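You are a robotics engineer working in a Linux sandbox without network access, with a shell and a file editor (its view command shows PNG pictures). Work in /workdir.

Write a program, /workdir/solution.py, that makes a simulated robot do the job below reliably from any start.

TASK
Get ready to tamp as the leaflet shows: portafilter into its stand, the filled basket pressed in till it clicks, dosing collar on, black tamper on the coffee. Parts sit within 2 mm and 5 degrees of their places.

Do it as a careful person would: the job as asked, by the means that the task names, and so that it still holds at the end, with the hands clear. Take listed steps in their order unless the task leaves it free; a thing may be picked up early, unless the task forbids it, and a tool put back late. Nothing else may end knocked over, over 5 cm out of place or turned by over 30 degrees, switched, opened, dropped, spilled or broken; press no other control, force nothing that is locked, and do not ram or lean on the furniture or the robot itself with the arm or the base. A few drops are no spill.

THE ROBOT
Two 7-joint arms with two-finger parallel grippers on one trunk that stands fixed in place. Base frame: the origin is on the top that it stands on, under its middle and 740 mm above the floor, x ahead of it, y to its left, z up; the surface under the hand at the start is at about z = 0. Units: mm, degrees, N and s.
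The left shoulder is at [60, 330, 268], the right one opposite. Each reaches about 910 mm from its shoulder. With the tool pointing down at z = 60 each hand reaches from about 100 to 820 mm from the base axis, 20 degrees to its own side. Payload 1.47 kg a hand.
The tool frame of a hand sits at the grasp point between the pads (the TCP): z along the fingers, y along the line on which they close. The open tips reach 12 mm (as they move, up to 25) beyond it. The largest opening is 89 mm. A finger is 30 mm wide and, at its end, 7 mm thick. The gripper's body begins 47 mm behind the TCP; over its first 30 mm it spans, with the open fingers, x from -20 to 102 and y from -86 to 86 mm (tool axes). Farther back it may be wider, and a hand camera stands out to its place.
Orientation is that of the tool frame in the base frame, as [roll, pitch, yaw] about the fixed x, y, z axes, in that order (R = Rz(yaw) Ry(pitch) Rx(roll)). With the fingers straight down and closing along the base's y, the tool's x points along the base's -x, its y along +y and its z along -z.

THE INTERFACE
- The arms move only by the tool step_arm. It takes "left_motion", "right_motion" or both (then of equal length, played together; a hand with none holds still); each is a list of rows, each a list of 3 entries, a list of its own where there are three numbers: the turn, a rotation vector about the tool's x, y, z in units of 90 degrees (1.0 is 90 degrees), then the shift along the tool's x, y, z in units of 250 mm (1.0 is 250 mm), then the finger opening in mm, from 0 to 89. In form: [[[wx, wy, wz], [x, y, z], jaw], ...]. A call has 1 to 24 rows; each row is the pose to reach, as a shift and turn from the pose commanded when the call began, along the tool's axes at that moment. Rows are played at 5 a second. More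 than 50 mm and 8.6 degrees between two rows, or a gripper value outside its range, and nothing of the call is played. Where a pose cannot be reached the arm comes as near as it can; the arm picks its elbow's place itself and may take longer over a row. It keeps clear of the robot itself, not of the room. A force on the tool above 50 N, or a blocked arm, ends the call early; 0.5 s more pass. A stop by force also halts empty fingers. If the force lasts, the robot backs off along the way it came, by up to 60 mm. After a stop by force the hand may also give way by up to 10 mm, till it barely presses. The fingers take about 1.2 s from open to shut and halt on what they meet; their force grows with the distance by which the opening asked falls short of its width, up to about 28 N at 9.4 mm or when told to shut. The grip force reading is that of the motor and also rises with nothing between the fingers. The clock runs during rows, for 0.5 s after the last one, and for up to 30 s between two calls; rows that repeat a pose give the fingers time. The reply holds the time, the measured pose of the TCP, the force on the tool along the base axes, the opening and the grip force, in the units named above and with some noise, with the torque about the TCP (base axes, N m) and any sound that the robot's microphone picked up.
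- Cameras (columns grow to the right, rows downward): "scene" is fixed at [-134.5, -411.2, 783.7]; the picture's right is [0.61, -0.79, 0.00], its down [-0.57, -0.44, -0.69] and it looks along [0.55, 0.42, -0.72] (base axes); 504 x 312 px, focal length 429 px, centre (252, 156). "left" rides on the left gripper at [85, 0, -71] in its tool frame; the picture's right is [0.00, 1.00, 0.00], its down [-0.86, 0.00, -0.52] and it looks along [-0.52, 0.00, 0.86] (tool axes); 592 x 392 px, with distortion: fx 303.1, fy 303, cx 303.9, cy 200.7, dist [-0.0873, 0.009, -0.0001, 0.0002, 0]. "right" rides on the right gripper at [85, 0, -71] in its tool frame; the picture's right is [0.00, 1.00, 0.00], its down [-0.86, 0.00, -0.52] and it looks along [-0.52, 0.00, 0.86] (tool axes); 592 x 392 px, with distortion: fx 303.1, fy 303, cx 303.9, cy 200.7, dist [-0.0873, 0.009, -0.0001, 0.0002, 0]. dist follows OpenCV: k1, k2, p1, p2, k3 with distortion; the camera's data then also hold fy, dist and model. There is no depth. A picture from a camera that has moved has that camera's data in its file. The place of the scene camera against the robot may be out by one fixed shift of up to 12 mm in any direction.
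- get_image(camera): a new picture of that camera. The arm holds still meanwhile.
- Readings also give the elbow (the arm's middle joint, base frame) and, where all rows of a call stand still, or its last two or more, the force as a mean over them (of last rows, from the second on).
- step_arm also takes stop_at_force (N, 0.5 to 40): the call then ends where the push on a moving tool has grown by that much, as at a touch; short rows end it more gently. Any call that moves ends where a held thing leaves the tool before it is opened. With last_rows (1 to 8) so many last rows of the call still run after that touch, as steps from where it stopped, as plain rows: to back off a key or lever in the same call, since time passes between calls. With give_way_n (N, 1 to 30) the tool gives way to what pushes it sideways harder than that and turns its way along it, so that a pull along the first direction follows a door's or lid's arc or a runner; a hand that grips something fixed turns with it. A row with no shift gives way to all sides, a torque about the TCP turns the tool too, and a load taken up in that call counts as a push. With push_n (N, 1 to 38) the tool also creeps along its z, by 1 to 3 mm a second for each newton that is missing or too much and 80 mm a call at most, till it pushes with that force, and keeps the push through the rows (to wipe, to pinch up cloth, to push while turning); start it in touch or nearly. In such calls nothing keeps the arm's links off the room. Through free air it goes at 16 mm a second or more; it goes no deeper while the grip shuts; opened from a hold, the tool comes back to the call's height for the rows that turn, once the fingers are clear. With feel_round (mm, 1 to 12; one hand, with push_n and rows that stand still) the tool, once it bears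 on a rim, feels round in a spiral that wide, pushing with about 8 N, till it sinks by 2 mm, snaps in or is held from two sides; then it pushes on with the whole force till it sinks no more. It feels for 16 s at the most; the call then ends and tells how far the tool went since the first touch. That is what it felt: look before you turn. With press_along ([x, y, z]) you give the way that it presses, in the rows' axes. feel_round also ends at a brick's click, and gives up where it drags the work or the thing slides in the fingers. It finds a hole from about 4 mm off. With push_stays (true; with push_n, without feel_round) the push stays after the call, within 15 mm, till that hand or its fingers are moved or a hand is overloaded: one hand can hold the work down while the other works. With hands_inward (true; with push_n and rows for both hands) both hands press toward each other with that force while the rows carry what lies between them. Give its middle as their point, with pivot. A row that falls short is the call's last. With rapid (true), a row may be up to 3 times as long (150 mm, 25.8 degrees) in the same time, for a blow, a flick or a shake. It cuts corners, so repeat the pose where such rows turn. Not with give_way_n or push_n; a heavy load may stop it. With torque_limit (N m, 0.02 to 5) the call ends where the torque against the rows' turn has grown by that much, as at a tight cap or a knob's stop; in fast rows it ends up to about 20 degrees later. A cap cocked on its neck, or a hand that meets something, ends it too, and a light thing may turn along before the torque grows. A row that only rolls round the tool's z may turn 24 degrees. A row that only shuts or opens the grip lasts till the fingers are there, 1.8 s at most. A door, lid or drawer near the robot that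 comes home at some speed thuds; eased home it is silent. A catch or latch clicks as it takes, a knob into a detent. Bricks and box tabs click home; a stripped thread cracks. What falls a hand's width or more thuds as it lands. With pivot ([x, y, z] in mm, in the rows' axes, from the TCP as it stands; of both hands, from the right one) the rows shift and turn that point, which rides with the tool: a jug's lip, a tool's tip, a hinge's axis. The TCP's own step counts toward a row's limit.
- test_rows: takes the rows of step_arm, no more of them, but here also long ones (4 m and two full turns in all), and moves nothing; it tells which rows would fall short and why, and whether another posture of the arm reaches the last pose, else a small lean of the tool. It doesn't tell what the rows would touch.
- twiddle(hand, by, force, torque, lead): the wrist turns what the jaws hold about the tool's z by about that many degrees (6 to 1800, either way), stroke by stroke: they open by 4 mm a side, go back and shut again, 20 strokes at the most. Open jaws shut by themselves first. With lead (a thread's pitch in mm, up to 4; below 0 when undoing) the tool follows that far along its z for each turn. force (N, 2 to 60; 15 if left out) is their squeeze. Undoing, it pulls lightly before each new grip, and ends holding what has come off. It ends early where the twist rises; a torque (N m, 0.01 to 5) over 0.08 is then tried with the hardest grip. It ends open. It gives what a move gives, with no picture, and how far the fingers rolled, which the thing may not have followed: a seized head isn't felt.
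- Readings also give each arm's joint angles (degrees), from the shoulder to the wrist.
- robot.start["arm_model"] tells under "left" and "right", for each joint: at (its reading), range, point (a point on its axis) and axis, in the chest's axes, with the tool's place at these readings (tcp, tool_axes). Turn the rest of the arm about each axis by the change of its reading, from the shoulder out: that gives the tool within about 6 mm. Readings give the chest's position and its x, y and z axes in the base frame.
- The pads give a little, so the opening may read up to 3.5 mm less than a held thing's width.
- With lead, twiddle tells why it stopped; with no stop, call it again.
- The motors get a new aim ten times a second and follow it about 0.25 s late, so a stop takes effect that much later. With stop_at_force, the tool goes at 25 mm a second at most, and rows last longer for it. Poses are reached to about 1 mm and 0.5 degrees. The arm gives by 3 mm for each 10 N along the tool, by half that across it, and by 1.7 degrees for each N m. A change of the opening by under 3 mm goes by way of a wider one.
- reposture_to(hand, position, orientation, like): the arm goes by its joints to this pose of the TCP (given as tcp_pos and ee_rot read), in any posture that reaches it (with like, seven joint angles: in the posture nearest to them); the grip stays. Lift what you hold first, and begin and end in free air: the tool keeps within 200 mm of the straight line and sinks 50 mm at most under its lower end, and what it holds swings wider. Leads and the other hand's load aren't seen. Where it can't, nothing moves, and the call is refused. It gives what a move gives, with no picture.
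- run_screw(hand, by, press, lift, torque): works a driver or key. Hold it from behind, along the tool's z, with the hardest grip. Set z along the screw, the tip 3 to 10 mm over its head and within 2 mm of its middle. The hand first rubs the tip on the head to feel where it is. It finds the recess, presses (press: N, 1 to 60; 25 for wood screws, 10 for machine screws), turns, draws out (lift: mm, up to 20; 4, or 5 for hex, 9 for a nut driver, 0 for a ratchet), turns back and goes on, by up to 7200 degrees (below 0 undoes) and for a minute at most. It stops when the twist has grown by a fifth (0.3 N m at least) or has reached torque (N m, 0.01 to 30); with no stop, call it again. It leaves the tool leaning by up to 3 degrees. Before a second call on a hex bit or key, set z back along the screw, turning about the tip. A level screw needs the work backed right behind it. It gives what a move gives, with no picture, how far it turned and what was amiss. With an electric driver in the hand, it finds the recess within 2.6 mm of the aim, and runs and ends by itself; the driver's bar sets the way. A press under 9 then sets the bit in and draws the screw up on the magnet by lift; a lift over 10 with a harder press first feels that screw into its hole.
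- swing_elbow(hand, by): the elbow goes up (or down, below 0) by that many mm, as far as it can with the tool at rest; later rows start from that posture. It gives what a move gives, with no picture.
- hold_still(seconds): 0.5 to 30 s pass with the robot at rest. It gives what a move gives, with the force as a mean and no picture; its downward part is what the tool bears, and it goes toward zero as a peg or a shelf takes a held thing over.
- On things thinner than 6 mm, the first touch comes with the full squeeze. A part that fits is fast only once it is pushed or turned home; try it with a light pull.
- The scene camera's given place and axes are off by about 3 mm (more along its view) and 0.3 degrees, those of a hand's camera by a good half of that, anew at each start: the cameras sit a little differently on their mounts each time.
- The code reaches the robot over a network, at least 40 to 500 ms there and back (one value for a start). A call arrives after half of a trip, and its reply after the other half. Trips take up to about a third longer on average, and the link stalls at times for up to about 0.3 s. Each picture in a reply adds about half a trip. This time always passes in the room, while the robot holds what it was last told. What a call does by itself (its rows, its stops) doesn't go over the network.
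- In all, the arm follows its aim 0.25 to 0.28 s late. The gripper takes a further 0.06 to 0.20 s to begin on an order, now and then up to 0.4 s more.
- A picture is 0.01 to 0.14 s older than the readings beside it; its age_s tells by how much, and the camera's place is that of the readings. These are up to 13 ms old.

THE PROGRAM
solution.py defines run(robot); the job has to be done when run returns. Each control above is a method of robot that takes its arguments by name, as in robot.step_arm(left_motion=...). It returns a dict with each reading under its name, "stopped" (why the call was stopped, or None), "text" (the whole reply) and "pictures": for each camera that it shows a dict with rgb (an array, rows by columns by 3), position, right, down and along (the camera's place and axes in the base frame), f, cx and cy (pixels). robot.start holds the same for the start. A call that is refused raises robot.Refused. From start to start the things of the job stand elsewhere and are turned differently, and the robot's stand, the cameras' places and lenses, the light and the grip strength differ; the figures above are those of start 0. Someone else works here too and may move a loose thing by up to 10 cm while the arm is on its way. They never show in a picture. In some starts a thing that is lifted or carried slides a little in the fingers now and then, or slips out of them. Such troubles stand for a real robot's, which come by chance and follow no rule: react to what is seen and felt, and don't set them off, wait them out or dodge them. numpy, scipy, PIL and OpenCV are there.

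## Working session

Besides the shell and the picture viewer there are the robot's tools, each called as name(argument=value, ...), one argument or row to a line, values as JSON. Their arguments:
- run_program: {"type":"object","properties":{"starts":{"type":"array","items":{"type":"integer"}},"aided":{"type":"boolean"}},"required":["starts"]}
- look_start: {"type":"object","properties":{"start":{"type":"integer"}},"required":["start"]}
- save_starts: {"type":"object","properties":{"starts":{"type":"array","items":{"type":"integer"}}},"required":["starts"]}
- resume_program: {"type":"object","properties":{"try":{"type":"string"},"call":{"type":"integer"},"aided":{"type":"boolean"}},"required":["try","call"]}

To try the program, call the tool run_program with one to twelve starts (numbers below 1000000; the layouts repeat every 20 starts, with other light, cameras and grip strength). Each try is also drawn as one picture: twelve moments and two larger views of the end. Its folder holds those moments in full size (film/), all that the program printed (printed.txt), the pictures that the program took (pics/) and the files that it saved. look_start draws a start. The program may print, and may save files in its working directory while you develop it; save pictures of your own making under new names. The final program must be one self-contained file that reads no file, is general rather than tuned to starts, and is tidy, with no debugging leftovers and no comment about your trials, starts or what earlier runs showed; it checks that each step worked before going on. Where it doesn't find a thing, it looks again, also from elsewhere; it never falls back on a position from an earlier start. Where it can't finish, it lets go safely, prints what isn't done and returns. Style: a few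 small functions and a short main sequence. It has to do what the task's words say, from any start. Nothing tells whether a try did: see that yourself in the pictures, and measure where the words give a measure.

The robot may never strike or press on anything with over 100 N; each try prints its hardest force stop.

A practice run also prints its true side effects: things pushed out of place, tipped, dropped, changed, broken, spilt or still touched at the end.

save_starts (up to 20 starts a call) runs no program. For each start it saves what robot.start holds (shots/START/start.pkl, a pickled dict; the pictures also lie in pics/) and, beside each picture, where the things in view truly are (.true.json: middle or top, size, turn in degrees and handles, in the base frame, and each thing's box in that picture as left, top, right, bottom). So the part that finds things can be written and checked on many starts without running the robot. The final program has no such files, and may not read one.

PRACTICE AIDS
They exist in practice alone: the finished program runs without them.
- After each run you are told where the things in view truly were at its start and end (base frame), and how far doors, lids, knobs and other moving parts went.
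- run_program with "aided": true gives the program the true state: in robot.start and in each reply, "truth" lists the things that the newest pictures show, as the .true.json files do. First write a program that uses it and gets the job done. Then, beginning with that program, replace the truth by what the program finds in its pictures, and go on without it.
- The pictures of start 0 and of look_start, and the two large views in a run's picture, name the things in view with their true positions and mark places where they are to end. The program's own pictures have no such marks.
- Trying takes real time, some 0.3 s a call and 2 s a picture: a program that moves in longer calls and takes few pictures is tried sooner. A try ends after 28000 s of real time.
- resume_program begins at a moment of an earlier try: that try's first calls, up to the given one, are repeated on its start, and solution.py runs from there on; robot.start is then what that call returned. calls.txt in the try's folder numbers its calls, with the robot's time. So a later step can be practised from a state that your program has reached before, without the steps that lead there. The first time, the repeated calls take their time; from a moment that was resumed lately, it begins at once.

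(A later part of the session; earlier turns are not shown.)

```bash
cd /workdir; ls runs/002_start0 runs/002_start0/pics | head -80; cut -c1-330 runs/002_start0/printed.txt | head -60; cat runs/002_start0/calls.txt | head -5
cat > dev/mont.py <<'E'
import sys,pickle,cv2,numpy as np
def load(p):
    if p.endswith('.pkl'):
        r=pickle.load(open(p,'rb')); return list(r['pictures'].values())[0]['rgb'][...,::-1].copy()
    return cv2.imread(p)
out,cols,scale=sys.argv[1],int(sys.argv[2]),float(sys.argv[3])
ims=[]
for p in sys.argv[4:]:
    im=cv2.resize(load(p),(int(592*scale),int(392*scale)),interpolation=cv2.INTER_CUBIC)
    cv2.putText(im,p.split('/')[-1],(5,20),0,0.6,(0,255,255),1); ims.append(im)
while len(ims)%cols: ims.append(np.zeros_like(ims[0]))
cv2.imwrite(out,np.vstack([np.hstack(ims[i:i+cols]) for i in range(0,len(ims),cols)]))
E
```

```text
runs/002_start0:
basket0.pkl
basket1.pkl
calls.txt
collar0.pkl
collar1.pkl
empty0.pkl
film
film.png
leaf0.pkl
leaf1.pkl
leaf2.pkl
pf0.pkl
pf1.pkl
pf2.pkl
pf3.pkl
pics
printed.txt
solution.py
stand0.pkl
stand1.pkl
stand2.pkl
stand3.pkl
tamper0.pkl
tamper1.pkl

runs/002_start0/pics:
000_left.json
000_left.png
000_right.json
000_right.png
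000_scene.json
000_scene.png
003_left.json
003_left.png
005_left.json
005_left.png
008_left.json
008_left.png
012_left.json
012_left.png
014_left.json
014_left.png
016_left.json
016_left.png
019_left.json
019_left.png
021_left.json
021_left.png
024_left.json
024_left.png
026_left.json
026_left.png
028_left.json
028_left.png
032_right.json
032_right.png
034_right.json
034_right.png
037_right.json
037_right.png
039_right.json
039_right.png
041_right.json
041_right.png
045_right.json
045_right.png
047_right.json
047_right.png
{'tamping stand': {'name': 'tamping stand', 'centre': [353.0, 9.0, 28.0], 'size': [110.0, 205.0, 56.0], 'yaw': -101.0, 'tilt': 0, 'foot_top_z': [0.0, 56.0]}, 'bottomless portafilter': {'name': 'bottomless portafilter', 'centre': [325.0, 278.0, 21.0], 'size': [84.0, 199.0, 26.0], 'yaw': -81.0, 'tilt': 0, 'foot_top_z': [8.0, 34.0]
right t 1.3 [ 350.  -331.9  300.9] [179.8, 0.2, -179.9] F [ 0.  -0.4  0.5] T [0.05, 0.02, 0.01] w 88.8 0.0 J [63.3, -56.6, -40.2, 135.3, -32.7, 93.0, -143.8] None ["right joints allow a turn about the tool's z of: [360.0, -80.0]"]
dict_keys(['stopped', 'text', 'clock', 'left_tcp_pos', 'left_ee_rot', 'left_force', 'left_ft_torque', 'left_grip_width', 'left_grip_force', 'left_joint angles', 'left_elbow', 'right_tcp_pos', 'right_ee_rot', 'right_force', 'right_ft_torque', 'right_grip_width', 'right_grip_force', 'right_joint angles', 'right_elbow', "right join
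left_tcp_pos: [383.4, 79.1, 356.4]
left_ee_rot: [180.0, 0.0, 180.0]
left_force: [0.5, -0.4, -0.1]
left_ft_torque: [-0.01, 0.01, 0.04]
left_grip_width: 88.8
left_grip_force: 0.0
left_joint angles: [39.8, -13.2, -1.7, 109.8, -0.4, 83.4, -141.8]
left_elbow: [47.9, 338.8, 565.1]
right_tcp_pos: [350.0, -331.9, 300.9]
right_ee_rot: [179.8, 0.2, -179.9]
right_force: [0.0, -0.4, 0.5]
right_ft_torque: [0.05, 0.02, 0.01]
right_grip_width: 88.8
right_grip_force: 0.0
right_joint angles: [63.3, -56.6, -40.2, 135.3, -32.7, 93.0, -143.8]
right_elbow: [-9.7, -541.9, 458.7]
right joints allow a turn about the tool's z of: [360.0, -80.0]
chest position: [-0.0, 0.1, 268.3]
chest axes: [[1.0, 0.0, 0.0], [0.0, 1.0, 0.0], [0.0, 0.0, 1.0]]
left t 2.9 [480.4   1.  265.9] [179.8, 24.8, 179.9] F [ 0.  -0.4  0.2] T [0.02, -0.02, 0.03] w 88.8 0.0 J [39.4, -1.3, 4.1, 118.8, -23.5, 46.5, -122.7] None ["left joints allow a turn about the tool's z of: [50.0, -290.0]"]
left t 4.8 [522.8 101.1 233.4] [-179.8, 25.2, 179.9] F [ 0.  -0.4  0.2] T [0.0, 0.0, 0.0] w 88.8 0.1 J [32.6, -4.6, -3.0, 129.1, -21.5, 35.0, -135.2] None ["left joints allow a turn about the tool's z of: [40.0, -310.0]"]
left t 7.1 [521.  -92.5 232.6] [-180.0, 24.9, -179.7] F [ 0.1 -0.5 -0.5] T [0.01, 0.07, 0.03] w 88.8 0.0 J [42.4, 18.4, 6.0, 98.8, -27.3, 48.9, -116.2] None ["left joints allow a turn about the tool's z of: [60.0, -340.0]"]
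left t 9.5 [348.8  -1.  220.8] [-179.9, 0.3, 179.7] F [ 0.2 -0.4  0.1] T [0.0, -0.03, -0.03] w 88.8 0.0 J [38.0, -5.5, 10.7, 124.2, 0.9, 61.0, -132.1] None ["left joints allow a turn about the tool's z of: [40.0, -310.0]"]
left t 10.9 [376.4   3.2 139.8] [179.8, -0.2, -179.7] F [-1.2 -0.3 -0.2] T [-0.05, 0.02, -0.01] w 88.8 0.1 J [36.4, 4.0, 9.6, 127.7, -1.0, 48.6, -133.0] None ["left joints allow a turn about the tool's z of: [40.0, -310.0]"]
left t 13.0 [424.9   2.6 108.1] [-179.8, -29.9, -180.0] F [-0.4  0.   0. ] T [0.0, 0.01, -0.01] w 88.8 0.0 J [30.2, 30.9, 4.9, 94.9, 14.5, 79.5, -150.9] None ["left joints allow a turn about the tool's z of: [30.0, -350.0]"]
left t 15.2 [305.5  12.3 131.2] [180.0, -0.1, 179.8] F [-0.2 -1.3  0.4] T [-0.02, 0.01, 0.0] w 88.8 0.1 J [41.5, -4.9, 10.7, 139.5, 1.3, 45.3, -128.9] None ["left joints allow a turn about the tool's z of: [40.0, -300.0]"]
left t 20.1 [388.8  13.6 141.3] [-179.7, -0.1, 110.0] F [0.4 0.1 0.3] T [0.0, 0.02, 0.03] w 88.8 0.2 J [145.2, -54.6, -86.4, 122.7, -57.3, 74.4, -165.6] None ["left joints allow a turn about the tool's z of: [10.0, -360.0]"]
left t 22.7 [378.9 243.8 112.1] [179.7, 0.3, 110.4] F [-0.5 -0.7  0.3] T [0.02, -0.03, -0.02] w 88.8 0.0 J [112.1, -115.9, -65.9, 146.5, -85.9, 124.3, -175.5] None ['left hand out of reach, approached as far as the arm can: row 6 (row 6: joint 2, 7 at its end (1 is at the shoulder); short by 5.0 mm and 0.0 degrees)', "left joint
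left t 25.8 [377.1 286.1 103. ] [179.4, -0.1, -180.0] F [ 0.3 -0.1  0.3] T [0.01, -0.02, 0.0] w 88.8 0.1 J [94.7, -94.4, -73.1, 149.1, -77.8, 103.0, -115.6] None ["left joints allow a turn about the tool's z of: [60.0, -330.0]"]
left t 27.9 [415.6 284.3  67. ] [-179.6, -30.0, 179.6] F [0.2 1.1 0.8] T [0.0, 0.01, 0.05] w 88.8 0.0 J [115.6, -90.8, -84.9, 116.5, -63.0, 112.2, -122.1] None ["left joints allow a turn about the tool's z of: [60.0, -340.0]"]
left t 29.8 [357.8 278.6 147.4] [179.8, -29.8, 180.0] F [ 0.4 -0.7  0.5] T [-0.01, -0.02, 0.0] w 88.8 0.1 J [110.6, -87.9, -74.1, 125.2, -51.3, 116.2, -113.7] None ["left joints allow a turn about the tool's z of: [70.0, -340.0]"]
left t 31.9 [351.3 299.7 298.1] [-179.9, 0.1, -179.9] F [-0.4 -0.7  1.2] T [0.04, 0.01, 0.0] w 88.8 0.1 J [102.1, -83.3, -43.0, 131.3, -50.2, 117.8, -113.3] None ["left joints allow a turn about the tool's z of: [90.0, -360.0]"]
right t 34.4 [ 425.4 -135.5  101.2] [-179.5, -0.6, 180.0] F [-0.3  0.3  0.9] T [-0.07, -0.02, 0.0] w 88.8 0.0 J [126.3, -11.2, -98.1, 137.6, -16.8, 42.7, -139.3] None ["right joints allow a turn about the tool's z of: [320.0, -70.0]"]
right t 36.5 [ 459.3 -137.6   67.9] [179.3, -29.6, -180.0] F [-0.1  0.4  0.5] T [-0.05, -0.01, 0.02] w 88.8 0.0 J [154.3, -44.0, -124.8, 104.5, -20.8, 76.8, -140.7] None ["right joints allow a turn about the tool's z of: [330.0, -60.0]"]
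right t 38.8 [ 293.8 -237.5   96.7] [-179.8, -30.1, -179.8] F [ 0.   0.4 -0.4] T [0.02, -0.06, -0.01] w 88.8 0.0 J [91.2, -19.7, -75.8, 145.7, -9.6, 68.8, -153.3] None ["right joints allow a turn about the tool's z of: [340.0, -80.0]"]
right t 40.9 [ 258.6 -238.3  104.9] [-180.0, 0.3, 180.0] F [ 0.3  0.3 -1.2] T [0.0, -0.03, 0.0] w 88.8 0.1 J [56.6, -53.1, -39.0, 173.1, -36.5, 58.4, -128.4] None ["right joints allow a turn about the tool's z of: [360.0, -70.0]"]
right t 42.8 [ 281.4 -137.7   95.4] [-179.6, 0.0, -179.9] F [-0.9 -0.5  0.1] T [-0.02, -0.02, -0.01] w 88.8 0.1 J [77.4, -26.3, -39.8, 161.3, -25.2, 42.6, -120.3] None ["right joints allow a turn about the tool's z of: [360.0, -80.0]"]
right t 44.8 [ 298.1 -201.4  200. ] [179.7, -0.2, 180.0] F [ 0.   0.2 -0.4] T [0.03, -0.01, 0.01] w 88.8 0.2 J [68.2, -48.6, -34.8, 154.3, -26.6, 70.6, -127.2] None ["right joints allow a turn about the tool's z of: [360.0, -90.0]"]
right t 46.5 [ 356.9 -313.5  176. ] [179.8, -0.1, 179.6] F [-0.1  0.2  0.2] T [-0.01, 0.03, -0.02] w 88.8 0.1 J [59.3, -49.5, -50.5, 151.8, -38.4, 69.9, -143.3] None ["right joints allow a turn about the tool's z of: [360.0, -60.0]"]
right t 48.7 [ 327.2 -312.7  143.1] [-179.7, 25.0, -179.9] F [-0.1  0.2  0.7] T [0.0, 0.01, 0.0] w 88.8 0.0 J [34.4, -73.6, -44.1, 180.1, -61.5, 53.9, -137.7] None ["right joints allow a turn about the tool's z of: [320.0, -40.0]"]
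1 1.3 s step_arm
2 2.9 s step_arm
3 3.2 s get_image
4 4.8 s step_arm
5 5.1 s get_image
```

```bash
cd /workdir; R=runs/002_start0; python3 - <<'E'
import pickle,cv2,numpy as np
ims=[]
for n in ['leaf1','leaf2']:
    r=pickle.load(open(f'runs/002_start0/{n}.pkl','rb')); im=r['pictures']['left']['rgb'][::-1,::-1,::-1]
    ims.append(cv2.resize(im,None,fx=2.2,fy=2.2,interpolation=cv2.INTER_CUBIC))
cv2.imwrite('pics/leaf.png',np.vstack(ims))
E
python3 dev/mont.py pics/a.png 2 1.5 $R/stand?.pkl; python3 dev/mont.py pics/b.png 2 1.5 $R/pf?.pkl;  python3 dev/mont.py pics/c.png 3 1.1 $R/collar?.pkl $R/basket?.pkl $R/empty0.pkl $R/tamper?.pkl
```

```text
(no output)
```

View /workdir/pics/leaf.png

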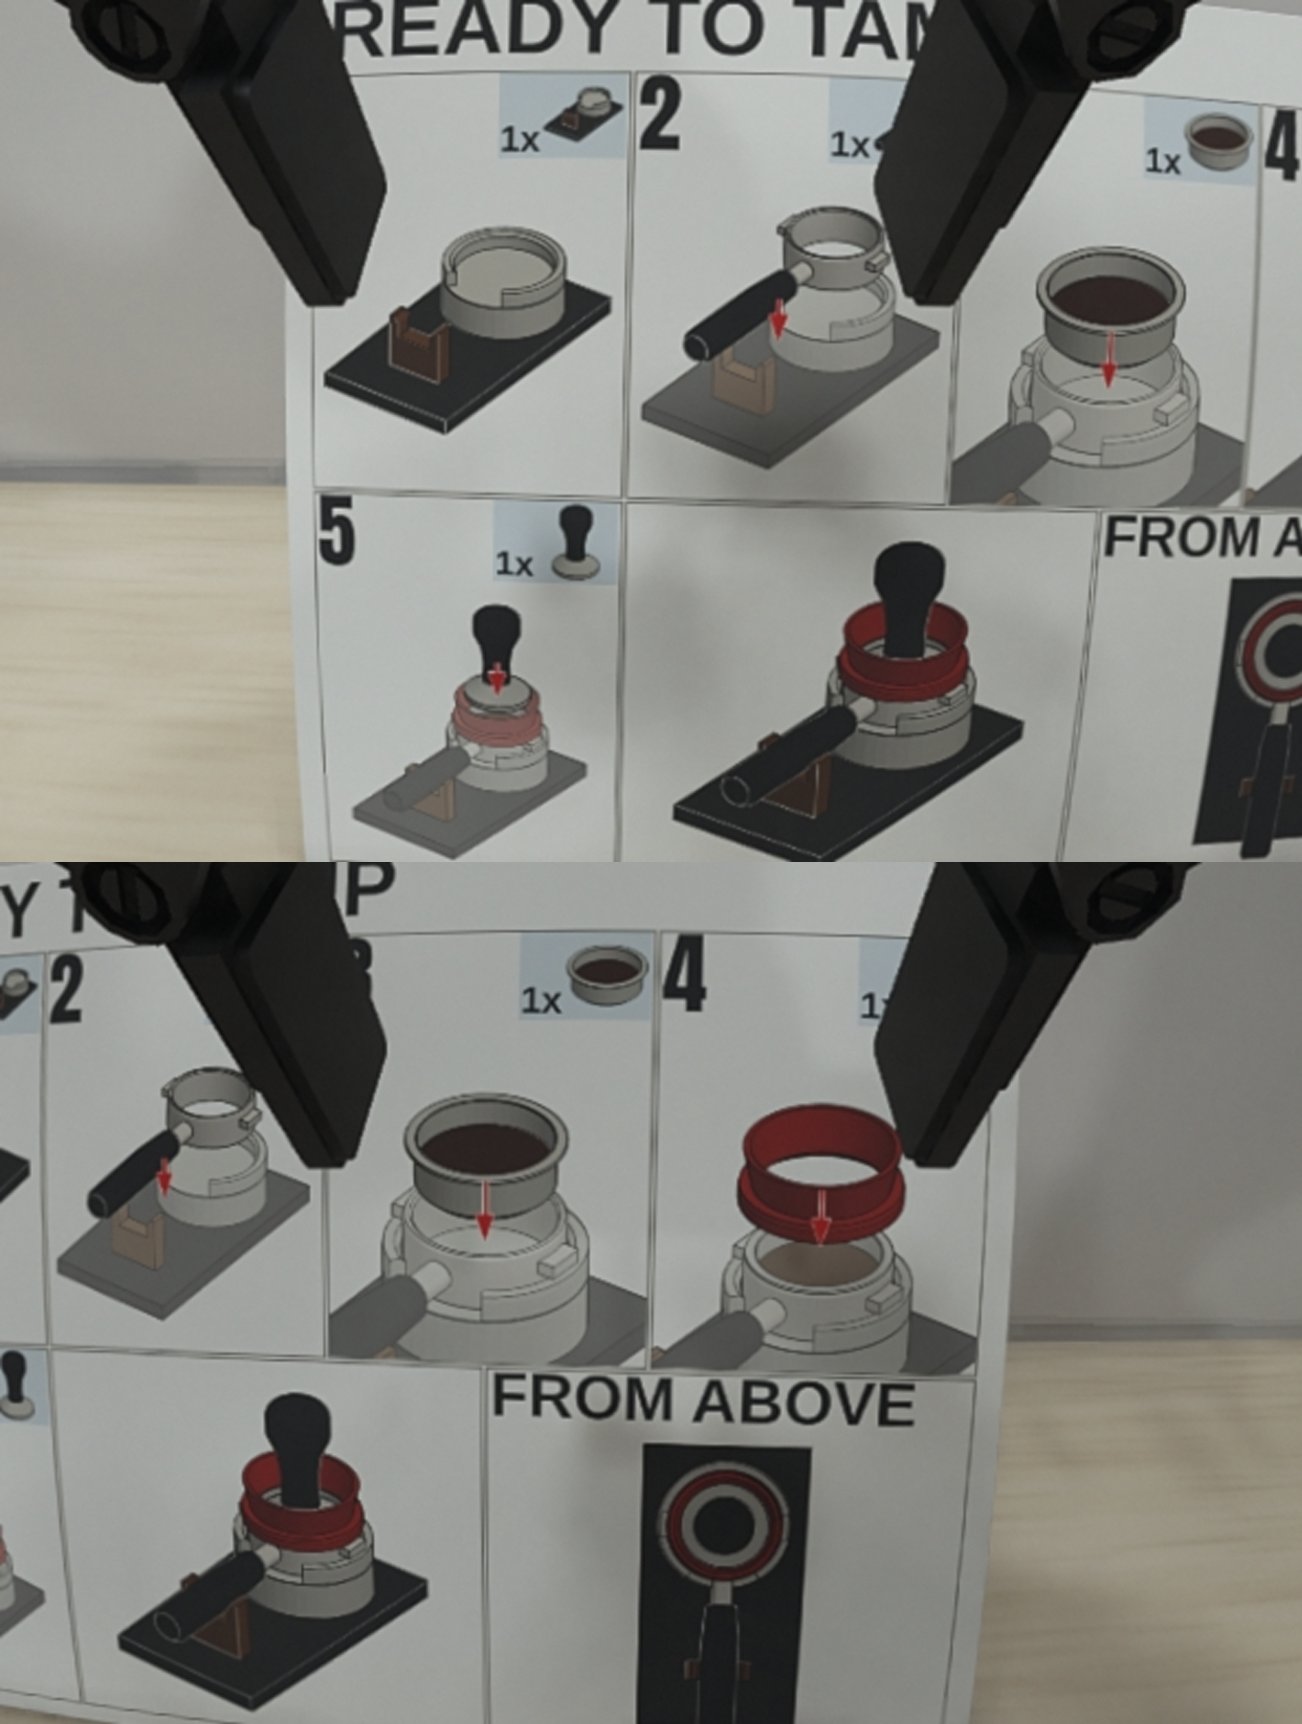

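View /workdir/pics/a.png

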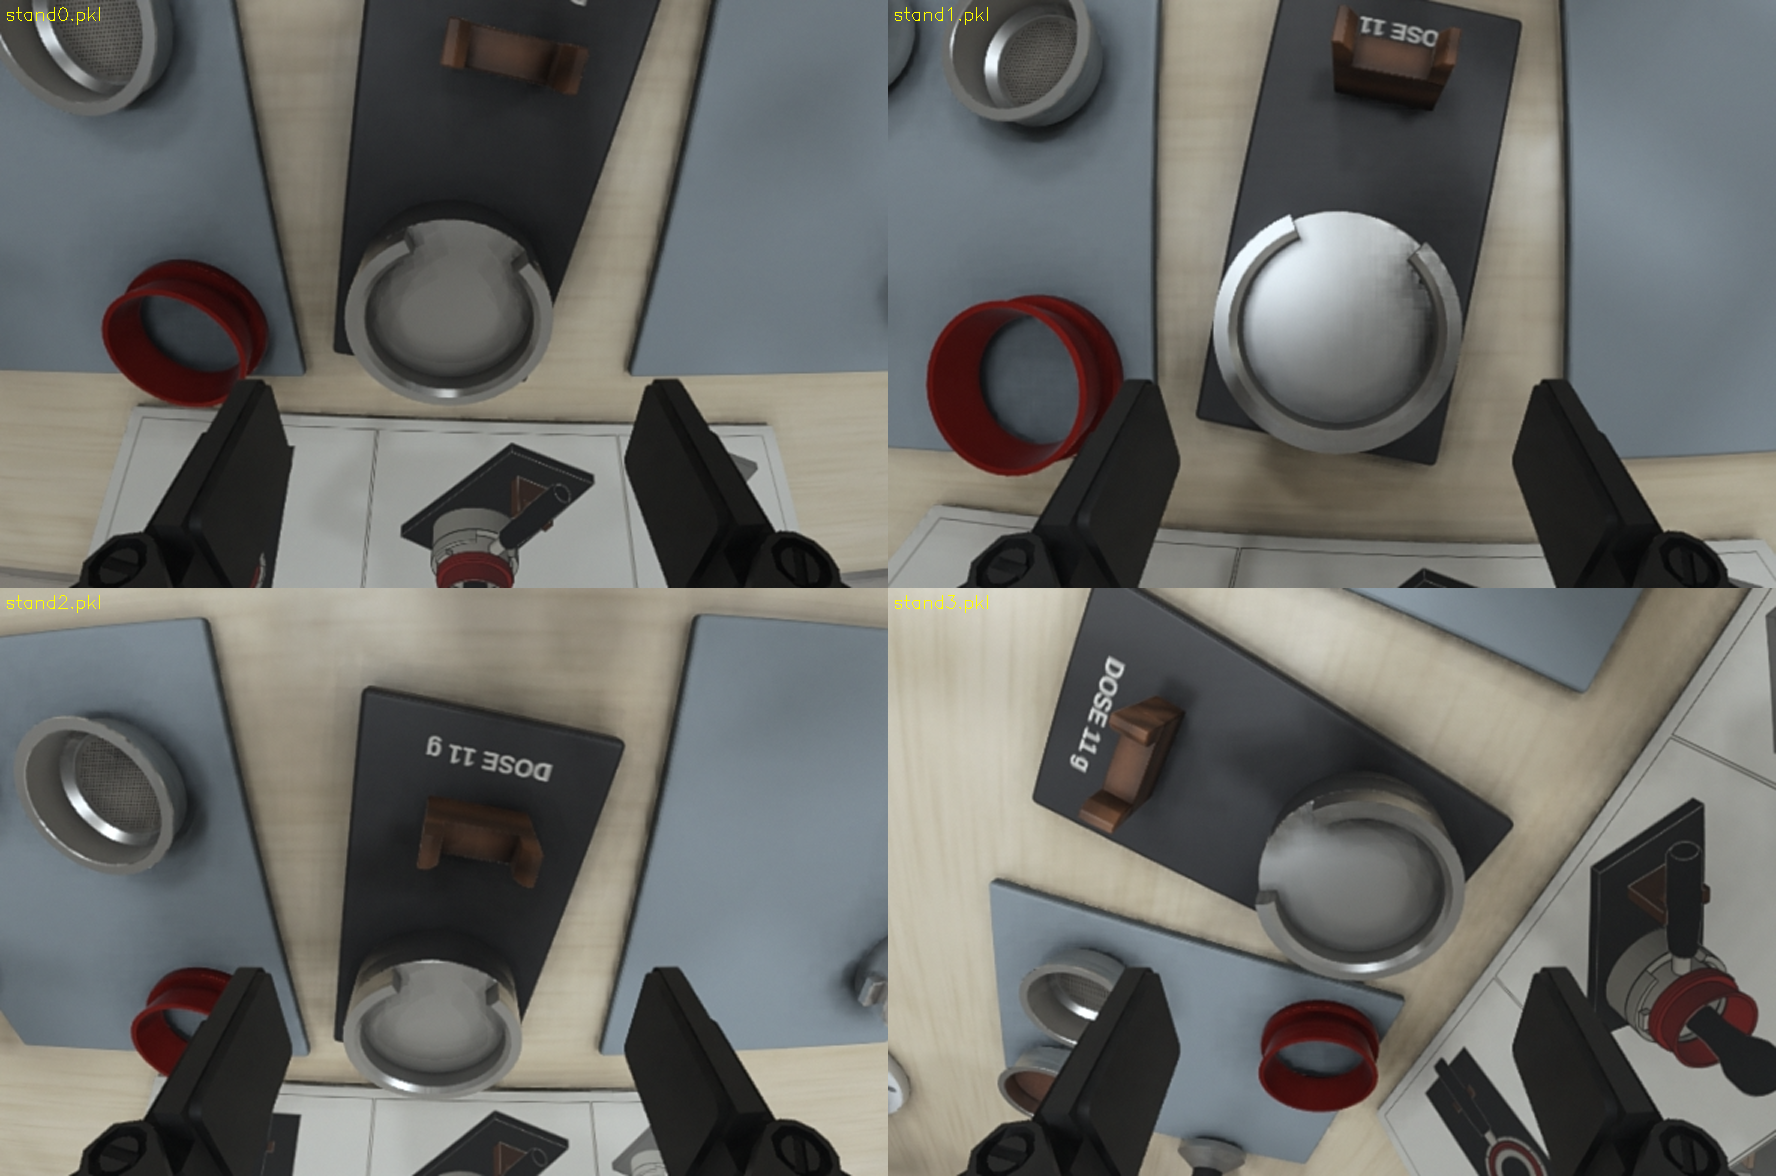

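View /workdir/pics/b.png

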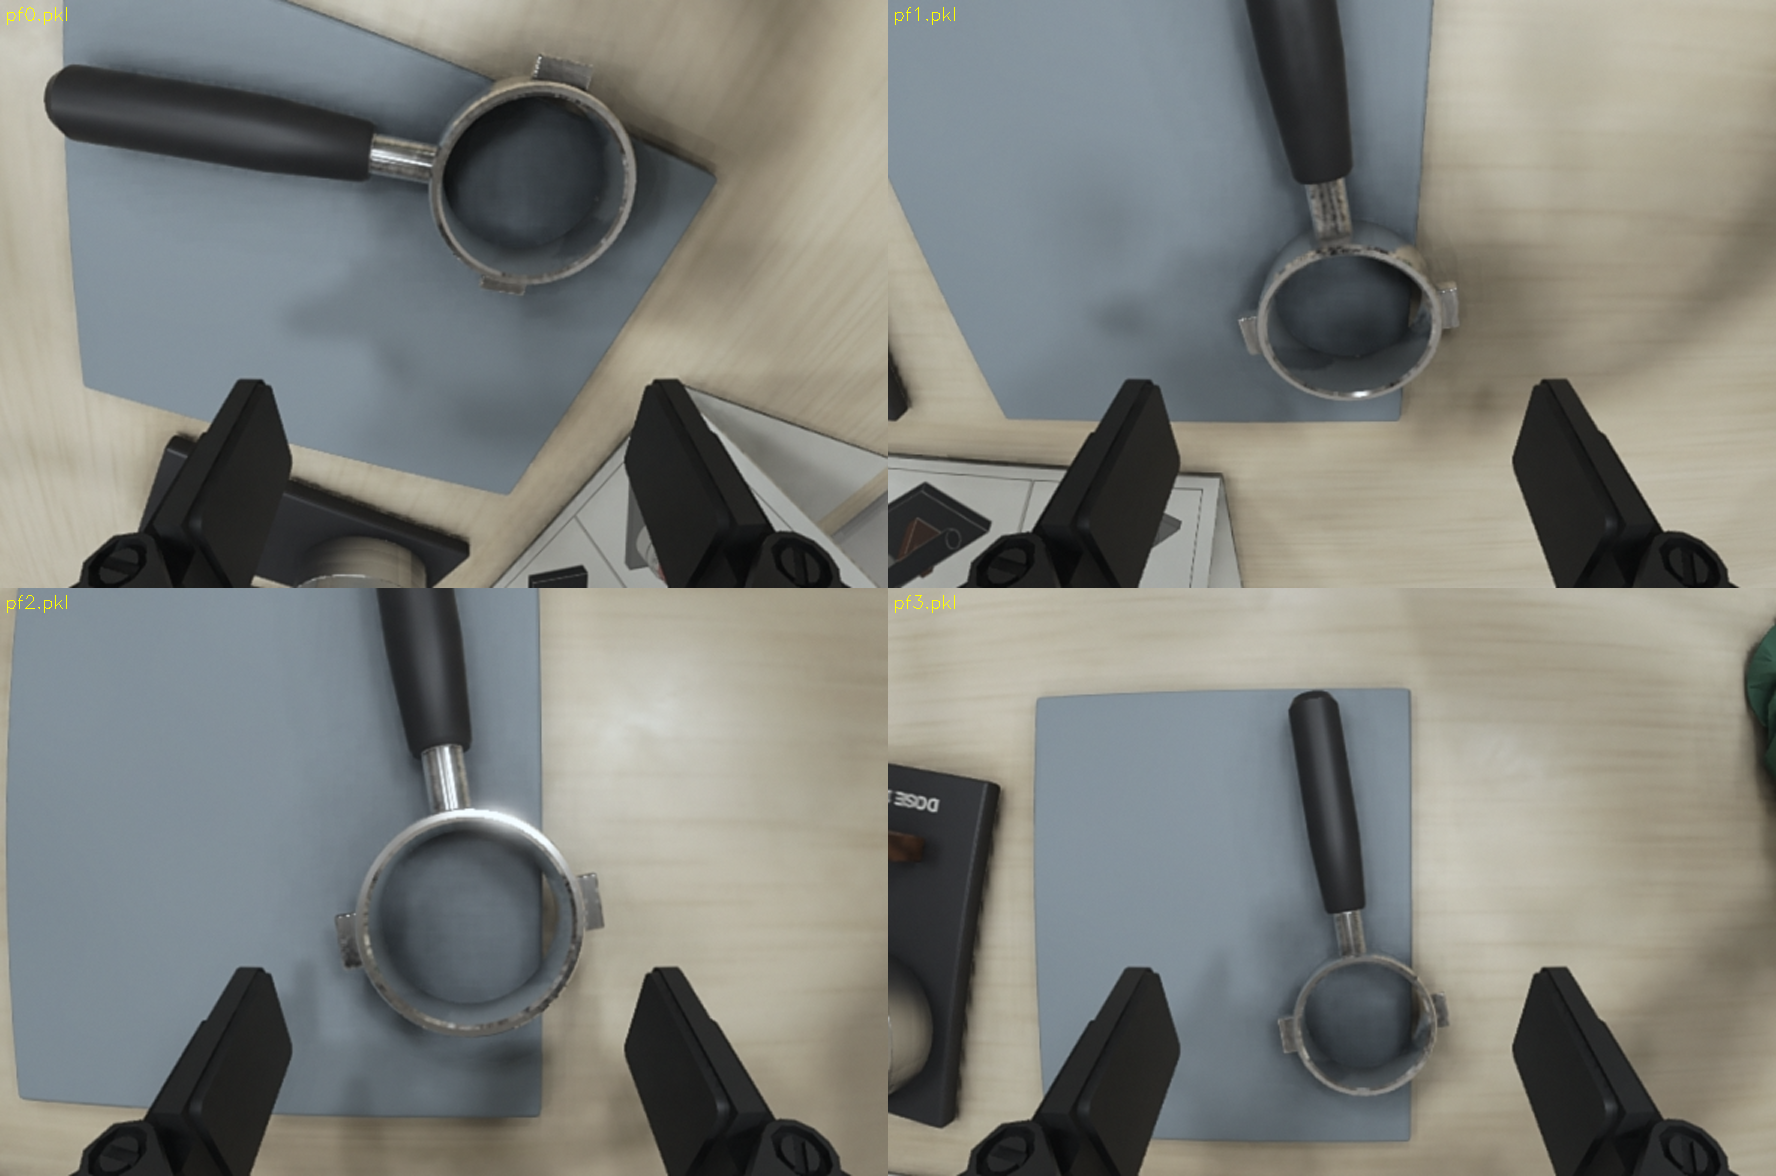

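View /workdir/pics/c.png

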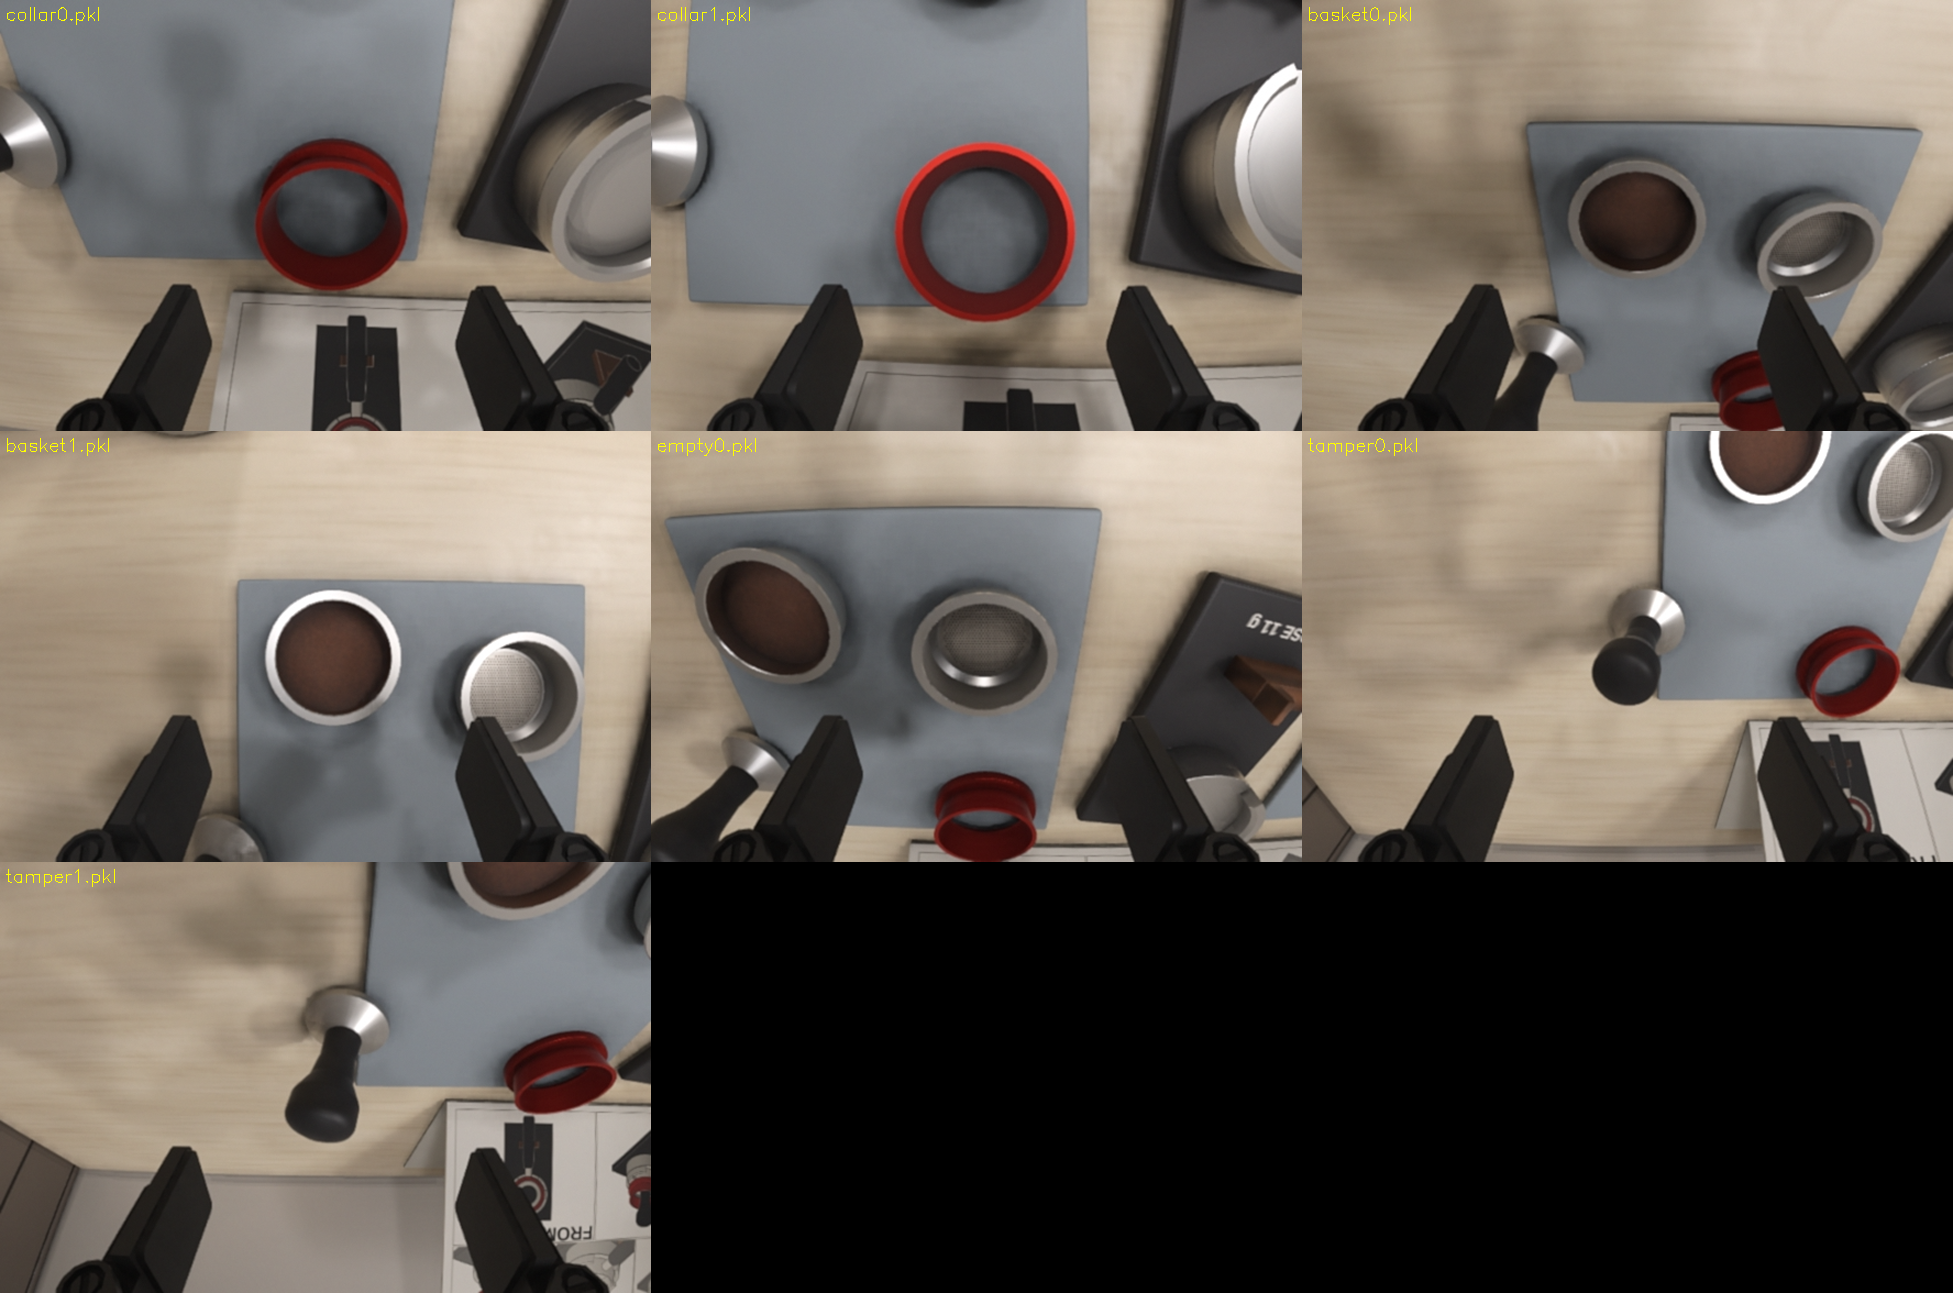

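```bash
cd /workdir; cat > dev/cam.py <<'E'
import pickle,cv2,numpy as np
from scipy.spatial.transform import Rotation as Rot
class View:
    def __init__(s,p):
        s.rgb=p['rgb']; s.pos=np.array(p['position'],float)
        A=np.array([p['right'],p['down'],p['along']],float)
        u,_,vt=np.linalg.svd(A); s.A=u@vt
        s.K=np.array([[p['f'],0,p['cx']],[0,p.get('fy',p['f']),p['cy']],[0,0,1.]]); s.d=np.array(p.get('dist',np.zeros(5)),float)
    def project(s,P):
        c=(np.asarray(P,float)-s.pos)@s.A.T
        x,y=c[...,0]/c[...,2],c[...,1]/c[...,2]; r2=x*x+y*y; k1,k2,p1,p2,k3=s.d
        g=1+r2*(k1+r2*(k2+r2*k3))
        return np.stack([s.K[0,0]*(x*g+2*p1*x*y+p2*(r2+2*x*x))+s.K[0,2], s.K[1,1]*(y*g+p1*(r2+2*y*y)+2*p2*x*y)+s.K[1,2]],-1)
    def ray(s,uv):
        n=cv2.undistortPoints(np.array(uv,float).reshape(-1,1,2),s.K,s.d).reshape(-1,2)
        return np.c_[n,np.ones(len(n))]@s.A
    def onz(s,uv,z):
        r=s.ray(uv); return s.pos+r*((z-s.pos[2])/r[:,2])[:,None]
def load(p):
    r=pickle.load(open(p,'rb')); v=View(list(r['pictures'].values())[0]); v.r=r; return v
def tri(obs):
    A=np.zeros((3,3));b=np.zeros(3)
    for v,uv in obs:
        d=v.ray(uv)[0]; d/=np.linalg.norm(d); M=np.eye(3)-np.outer(d,d); A+=M;b+=M@v.pos
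    P=np.linalg.solve(A,b); return P.round(1),[np.round(v.project(P)-uv,1) for v,uv in obs]
E
python3 - <<'E'
import sys; sys.path.insert(0,'dev')
from cam import *
from scipy.optimize import least_squares
V=lambda n:load(f'runs/002_start0/{n}.pkl')
def px(x,y,s,ox=0,oy=0): return np.array([(x-ox+.5)/s-.5,(y-oy+.5)/s-.5])
def circ(obs,x0):
    def f(x):
        return np.concatenate([np.linalg.norm(v.onz(np.array(p),x[2])[:,:2]-x[:2],axis=1)-x[3] for v,p in obs])
    r=least_squares(f,x0); return r.x.round(1),np.abs(r.fun).max().round(2)
s0,s1,s2,s3=[V(f'stand{i}') for i in range(4)]
P=lambda l,ox=0,oy=0,s=1.5:[px(x,y,s,ox,oy) for x,y in l]
print('cup outer',circ([(s1,P([(1214,325),(1462,330),(1338,452)],888)),(s0,P([(345,310),(552,315),(448,404)])),(s3,P([(1464,890),(1360,976)],888,588))],[390,0,50,44]))
print('cup inner',circ([(s1,P([(1244,325),(1433,330),(1338,422)],888)),(s3,P([(1438,895),(1360,826)],888,588))],[390,0,40,36]))
print('plate corner',tri([(s2,px(365,688,1.5,0,588)),(s3,px(1033,798,1.5,888,588))]))
print('plate corner',tri([(s2,px(624,742,1.5,0,588)),(s1,px(1521,20,1.5,888,0))]))
print('plate corner',tri([(s3,px(1512,824,1.5,888,588)),(s1,px(1436,464,1.5,888,0))]))
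p0,p1,p2,p3=[V(f'pf{i}') for i in range(4)]
print('pf outer',circ([(p0,P([(430,185),(636,175),(535,83),(535,285)])),(p2,P([(357,925),(586,920),(472,809),(472,1036)],0,588)),(p1,P([(1259,320),(1441,318),(1350,400)],888))],[390,285,34,35]))
print('pf inner',circ([(p0,P([(441,185),(625,175),(535,93),(535,277)])),(p2,P([(368,925),(576,920),(472,820),(472,1026)],0,588)),(p1,P([(1267,320),(1433,318),(1350,393)],888))],[390,285,34,35]))
c0,c1=V('collar0'),V('collar1')
print('collar top',circ([(c0,P([(256,227),(408,227),(332,291),(332,160)],s=1.1)),(c1,P([(895,232),(1075,232),(985,143),(985,322)],651,s=1.1))],[426,-137,36,35]))
b0,b1=V('basket0'),V('basket1')
print('basket top',circ([(b0,P([(1568,218),(1706,218),(1637,160),(1637,278)],1302,s=1.1)),(b1,P([(265,657),(401,657),(333,590),(333,725)],0,431,s=1.1))],[260,-238,32,35]))
print('basket inner',circ([(b0,P([(1579,218),(1695,218),(1637,171),(1637,271)],1302,s=1.1)),(b1,P([(276,657),(391,657),(333,600),(333,716)],0,431,s=1.1))],[260,-238,32,35]))
for v in (s0,p2,c0):
    r=v.r; side='left' if v in(s0,p2) else 'right'
    R=Rot.from_euler('xyz',r[side+'_ee_rot'],degrees=True).as_matrix()
    print(R.T@(v.pos-r[side+'_tcp_pos']), (v.A@R).round(4).tolist())
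print(s0.r['truth'][0])
E
```

```text
cup outer (array([400.8,   1.2,  51.1,  43.9]), np.float64(0.79))
cup inner (array([399.9,   1.5,  53.6,  33. ]), np.float64(0.11))
plate corner (array([243.9, -22.4,  13. ]), [array([-0.3,  0.2]), array([-0.1, -0.3])])
plate corner (array([264.2,  82.6,  13.7]), [array([-0.1, -0. ]), array([ 0.1, -0. ])])
plate corner (array([462.5,  44. ,  15.5]), [array([0.7, 0.2]), array([-0.2, -0.8])])
pf outer (array([390.8, 289.4,  35.2,  34.3]), np.float64(0.83))
pf inner (array([390.9, 289.4,  34.2,  31.3]), np.float64(1.01))
collar top (array([ 428.2, -135.5,   36. ,   36.8]), np.float64(0.54))
basket top (array([ 261.7, -236.7,   31.5,   34.7]), np.float64(0.27))
basket inner (array([ 262. , -236.6,   31.4,   29.5]), np.float64(0.19))Traceback (most recent call last):
  File "<stdin>", line 27, in <module>
KeyError: 'left_ee_rot'
```

```bash
cd /workdir; python3 - <<'E'
import sys; sys.path.insert(0,'dev')
from cam import *
v=load('runs/002_start0/stand0.pkl')
print({k:(x if k not in('pictures','truth') else '..') for k,x in v.r.items()})
print(v.r['truth'][:2])
print({k:x for k,x in v.r['pictures']['left'].items() if k!='rgb'})
for i in range(20):
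    s=pickle.load(open(f'shots/{i}/start.pkl','rb'))
    for side in ['left','right']:
        v=View(s['pictures'][side]); R=Rot.from_euler('xyz',s[side+'_ee_rot'],degrees=True).as_matrix()
        if i<6: print(i,side,(R.T@(v.pos-s[side+'_tcp_pos'])).round(1), (v.A@R).round(4).tolist(), v.K[0,0],v.K[:2,2],v.d)
ims=[]
for i in range(20):
    s=pickle.load(open(f'shots/{i}/start.pkl','rb'))
    ims.append(cv2.resize(s['pictures']['left' if i%2 else 'right']['rgb'][...,::-1],None,fx=.65,fy=.65,interpolation=cv2.INTER_AREA))
cv2.imwrite('pics/a.png',np.vstack([np.hstack(ims[i:i+4]) for i in range(0,20,4)]))
E
```

```text
{'stopped': None, 'text': 'taken', 'taken': '', 'truth': '..', 'pictures': '..'}
[{'name': 'tamping stand', 'centre': [353.0, 9.0, 28.0], 'size': [110.0, 205.0, 56.0], 'yaw': -101.0, 'tilt': 0, 'foot_top_z': [0.0, 56.0]}, {'name': 'bottomless portafilter', 'centre': [325.0, 278.0, 21.0], 'size': [84.0, 199.0, 26.0], 'yaw': -81.0, 'tilt': 0, 'foot_top_z': [8.0, 34.0]}]
{'position': array([292.1,   2.8, 211. ]), 'right': array([-0.007 ,  1.    ,  0.0036]), 'down': array([0.8571, 0.0042, 0.5151]), 'along': array([ 0.5151,  0.0067, -0.8571]), 'f': 303.1, 'cx': 303.9, 'cy': 200.7, 'fy': 303.0, 'dist': array([-0.0873,  0.009 , -0.0001,  0.0002,  0.    ]), 'model': 'radial', 'age_s': 0.042}
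0 left [ 84.5   0.8 -70.8] [[0.0029, 1.0, -0.0006], [-0.8564, 0.0021, -0.5162], [-0.5162, 0.002, 0.8564]] 303.1 [303.9 200.7] [-0.0873  0.009  -0.0001  0.0002  0.    ]
0 right [ 85.4   0.9 -70.4] [[0.0011, 1.0, -0.0008], [-0.8569, 0.0005, -0.5155], [-0.5155, 0.0013, 0.8569]] 303.1 [303.9 200.7] [-0.0873  0.009  -0.0001  0.0002  0.    ]
1 left [ 85.6  -0.7 -71. ] [[-0.0009, 1.0, -0.0006], [-0.8556, -0.0011, -0.5176], [-0.5176, 0.0001, 0.8556]] 303.1 [303.9 200.7] [-0.0873  0.009  -0.0001  0.0002  0.    ]
1 right [ 84.   -0.5 -70.6] [[0.0008, 1.0, -0.0007], [-0.8556, 0.0003, -0.5176], [-0.5176, 0.001, 0.8556]] 303.1 [303.9 200.7] [-0.0873  0.009  -0.0001  0.0002  0.    ]
2 left [ 85.8   0.7 -70.8] [[0.0016, 1.0, -0.0013], [-0.8554, 0.0006, -0.518], [-0.518, 0.002, 0.8554]] 303.1 [303.9 200.7] [-0.0873  0.009  -0.0001  0.0002  0.    ]
2 right [ 86.2  -0.7 -70.2] [[0.0011, 1.0, -0.0006], [-0.8549, 0.0006, -0.5189], [-0.5189, 0.0011, 0.8549]] 303.1 [303.9 200.7] [-0.0873  0.009  -0.0001  0.0002  0.    ]
3 left [ 84.3  -0.4 -71. ] [[-0.0008, 1.0, 0.0002], [-0.8552, -0.0006, -0.5183], [-0.5183, -0.0006, 0.8552]] 303.1 [303.9 200.7] [-0.0873  0.009  -0.0001  0.0002  0.    ]
3 right [ 84.5   1.1 -70.6] [[0.0, 1.0, 0.0001], [-0.8556, 0.0001, -0.5176], [-0.5176, -0.0, 0.8556]] 303.1 [303.9 200.7] [-0.0873  0.009  -0.0001  0.0002  0.    ]
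4 left [ 84.6   0.7 -71.2] [[0.0002, 1.0, -0.0], [-0.8558, 0.0001, -0.5173], [-0.5173, 0.0001, 0.8558]] 303.1 [303.9 200.7] [-0.0873  0.009  -0.0001  0.0002  0.    ]
4 right [ 86.    0.1 -70.5] [[-0.0008, 1.0, 0.0005], [-0.8561, -0.0004, -0.5169], [-0.5169, -0.0008, 0.8561]] 303.1 [303.9 200.7] [-0.0873  0.009  -0.0001  0.0002  0.    ]
5 left [ 83.8   0.1 -71.1] [[0.0013, 1.0, -0.0012], [-0.8549, 0.0005, -0.5188], [-0.5188, 0.0018, 0.8549]] 303.1 [303.9 200.7] [-0.0873  0.009  -0.0001  0.0002  0.    ]
5 right [ 85.1   1.3 -70.3] [[0.0013, 1.0, -0.0011], [-0.855, 0.0005, -0.5187], [-0.5187, 0.0016, 0.855]] 303.1 [303.9 200.7] [-0.0873  0.009  -0.0001  0.0002  0.    ]
```

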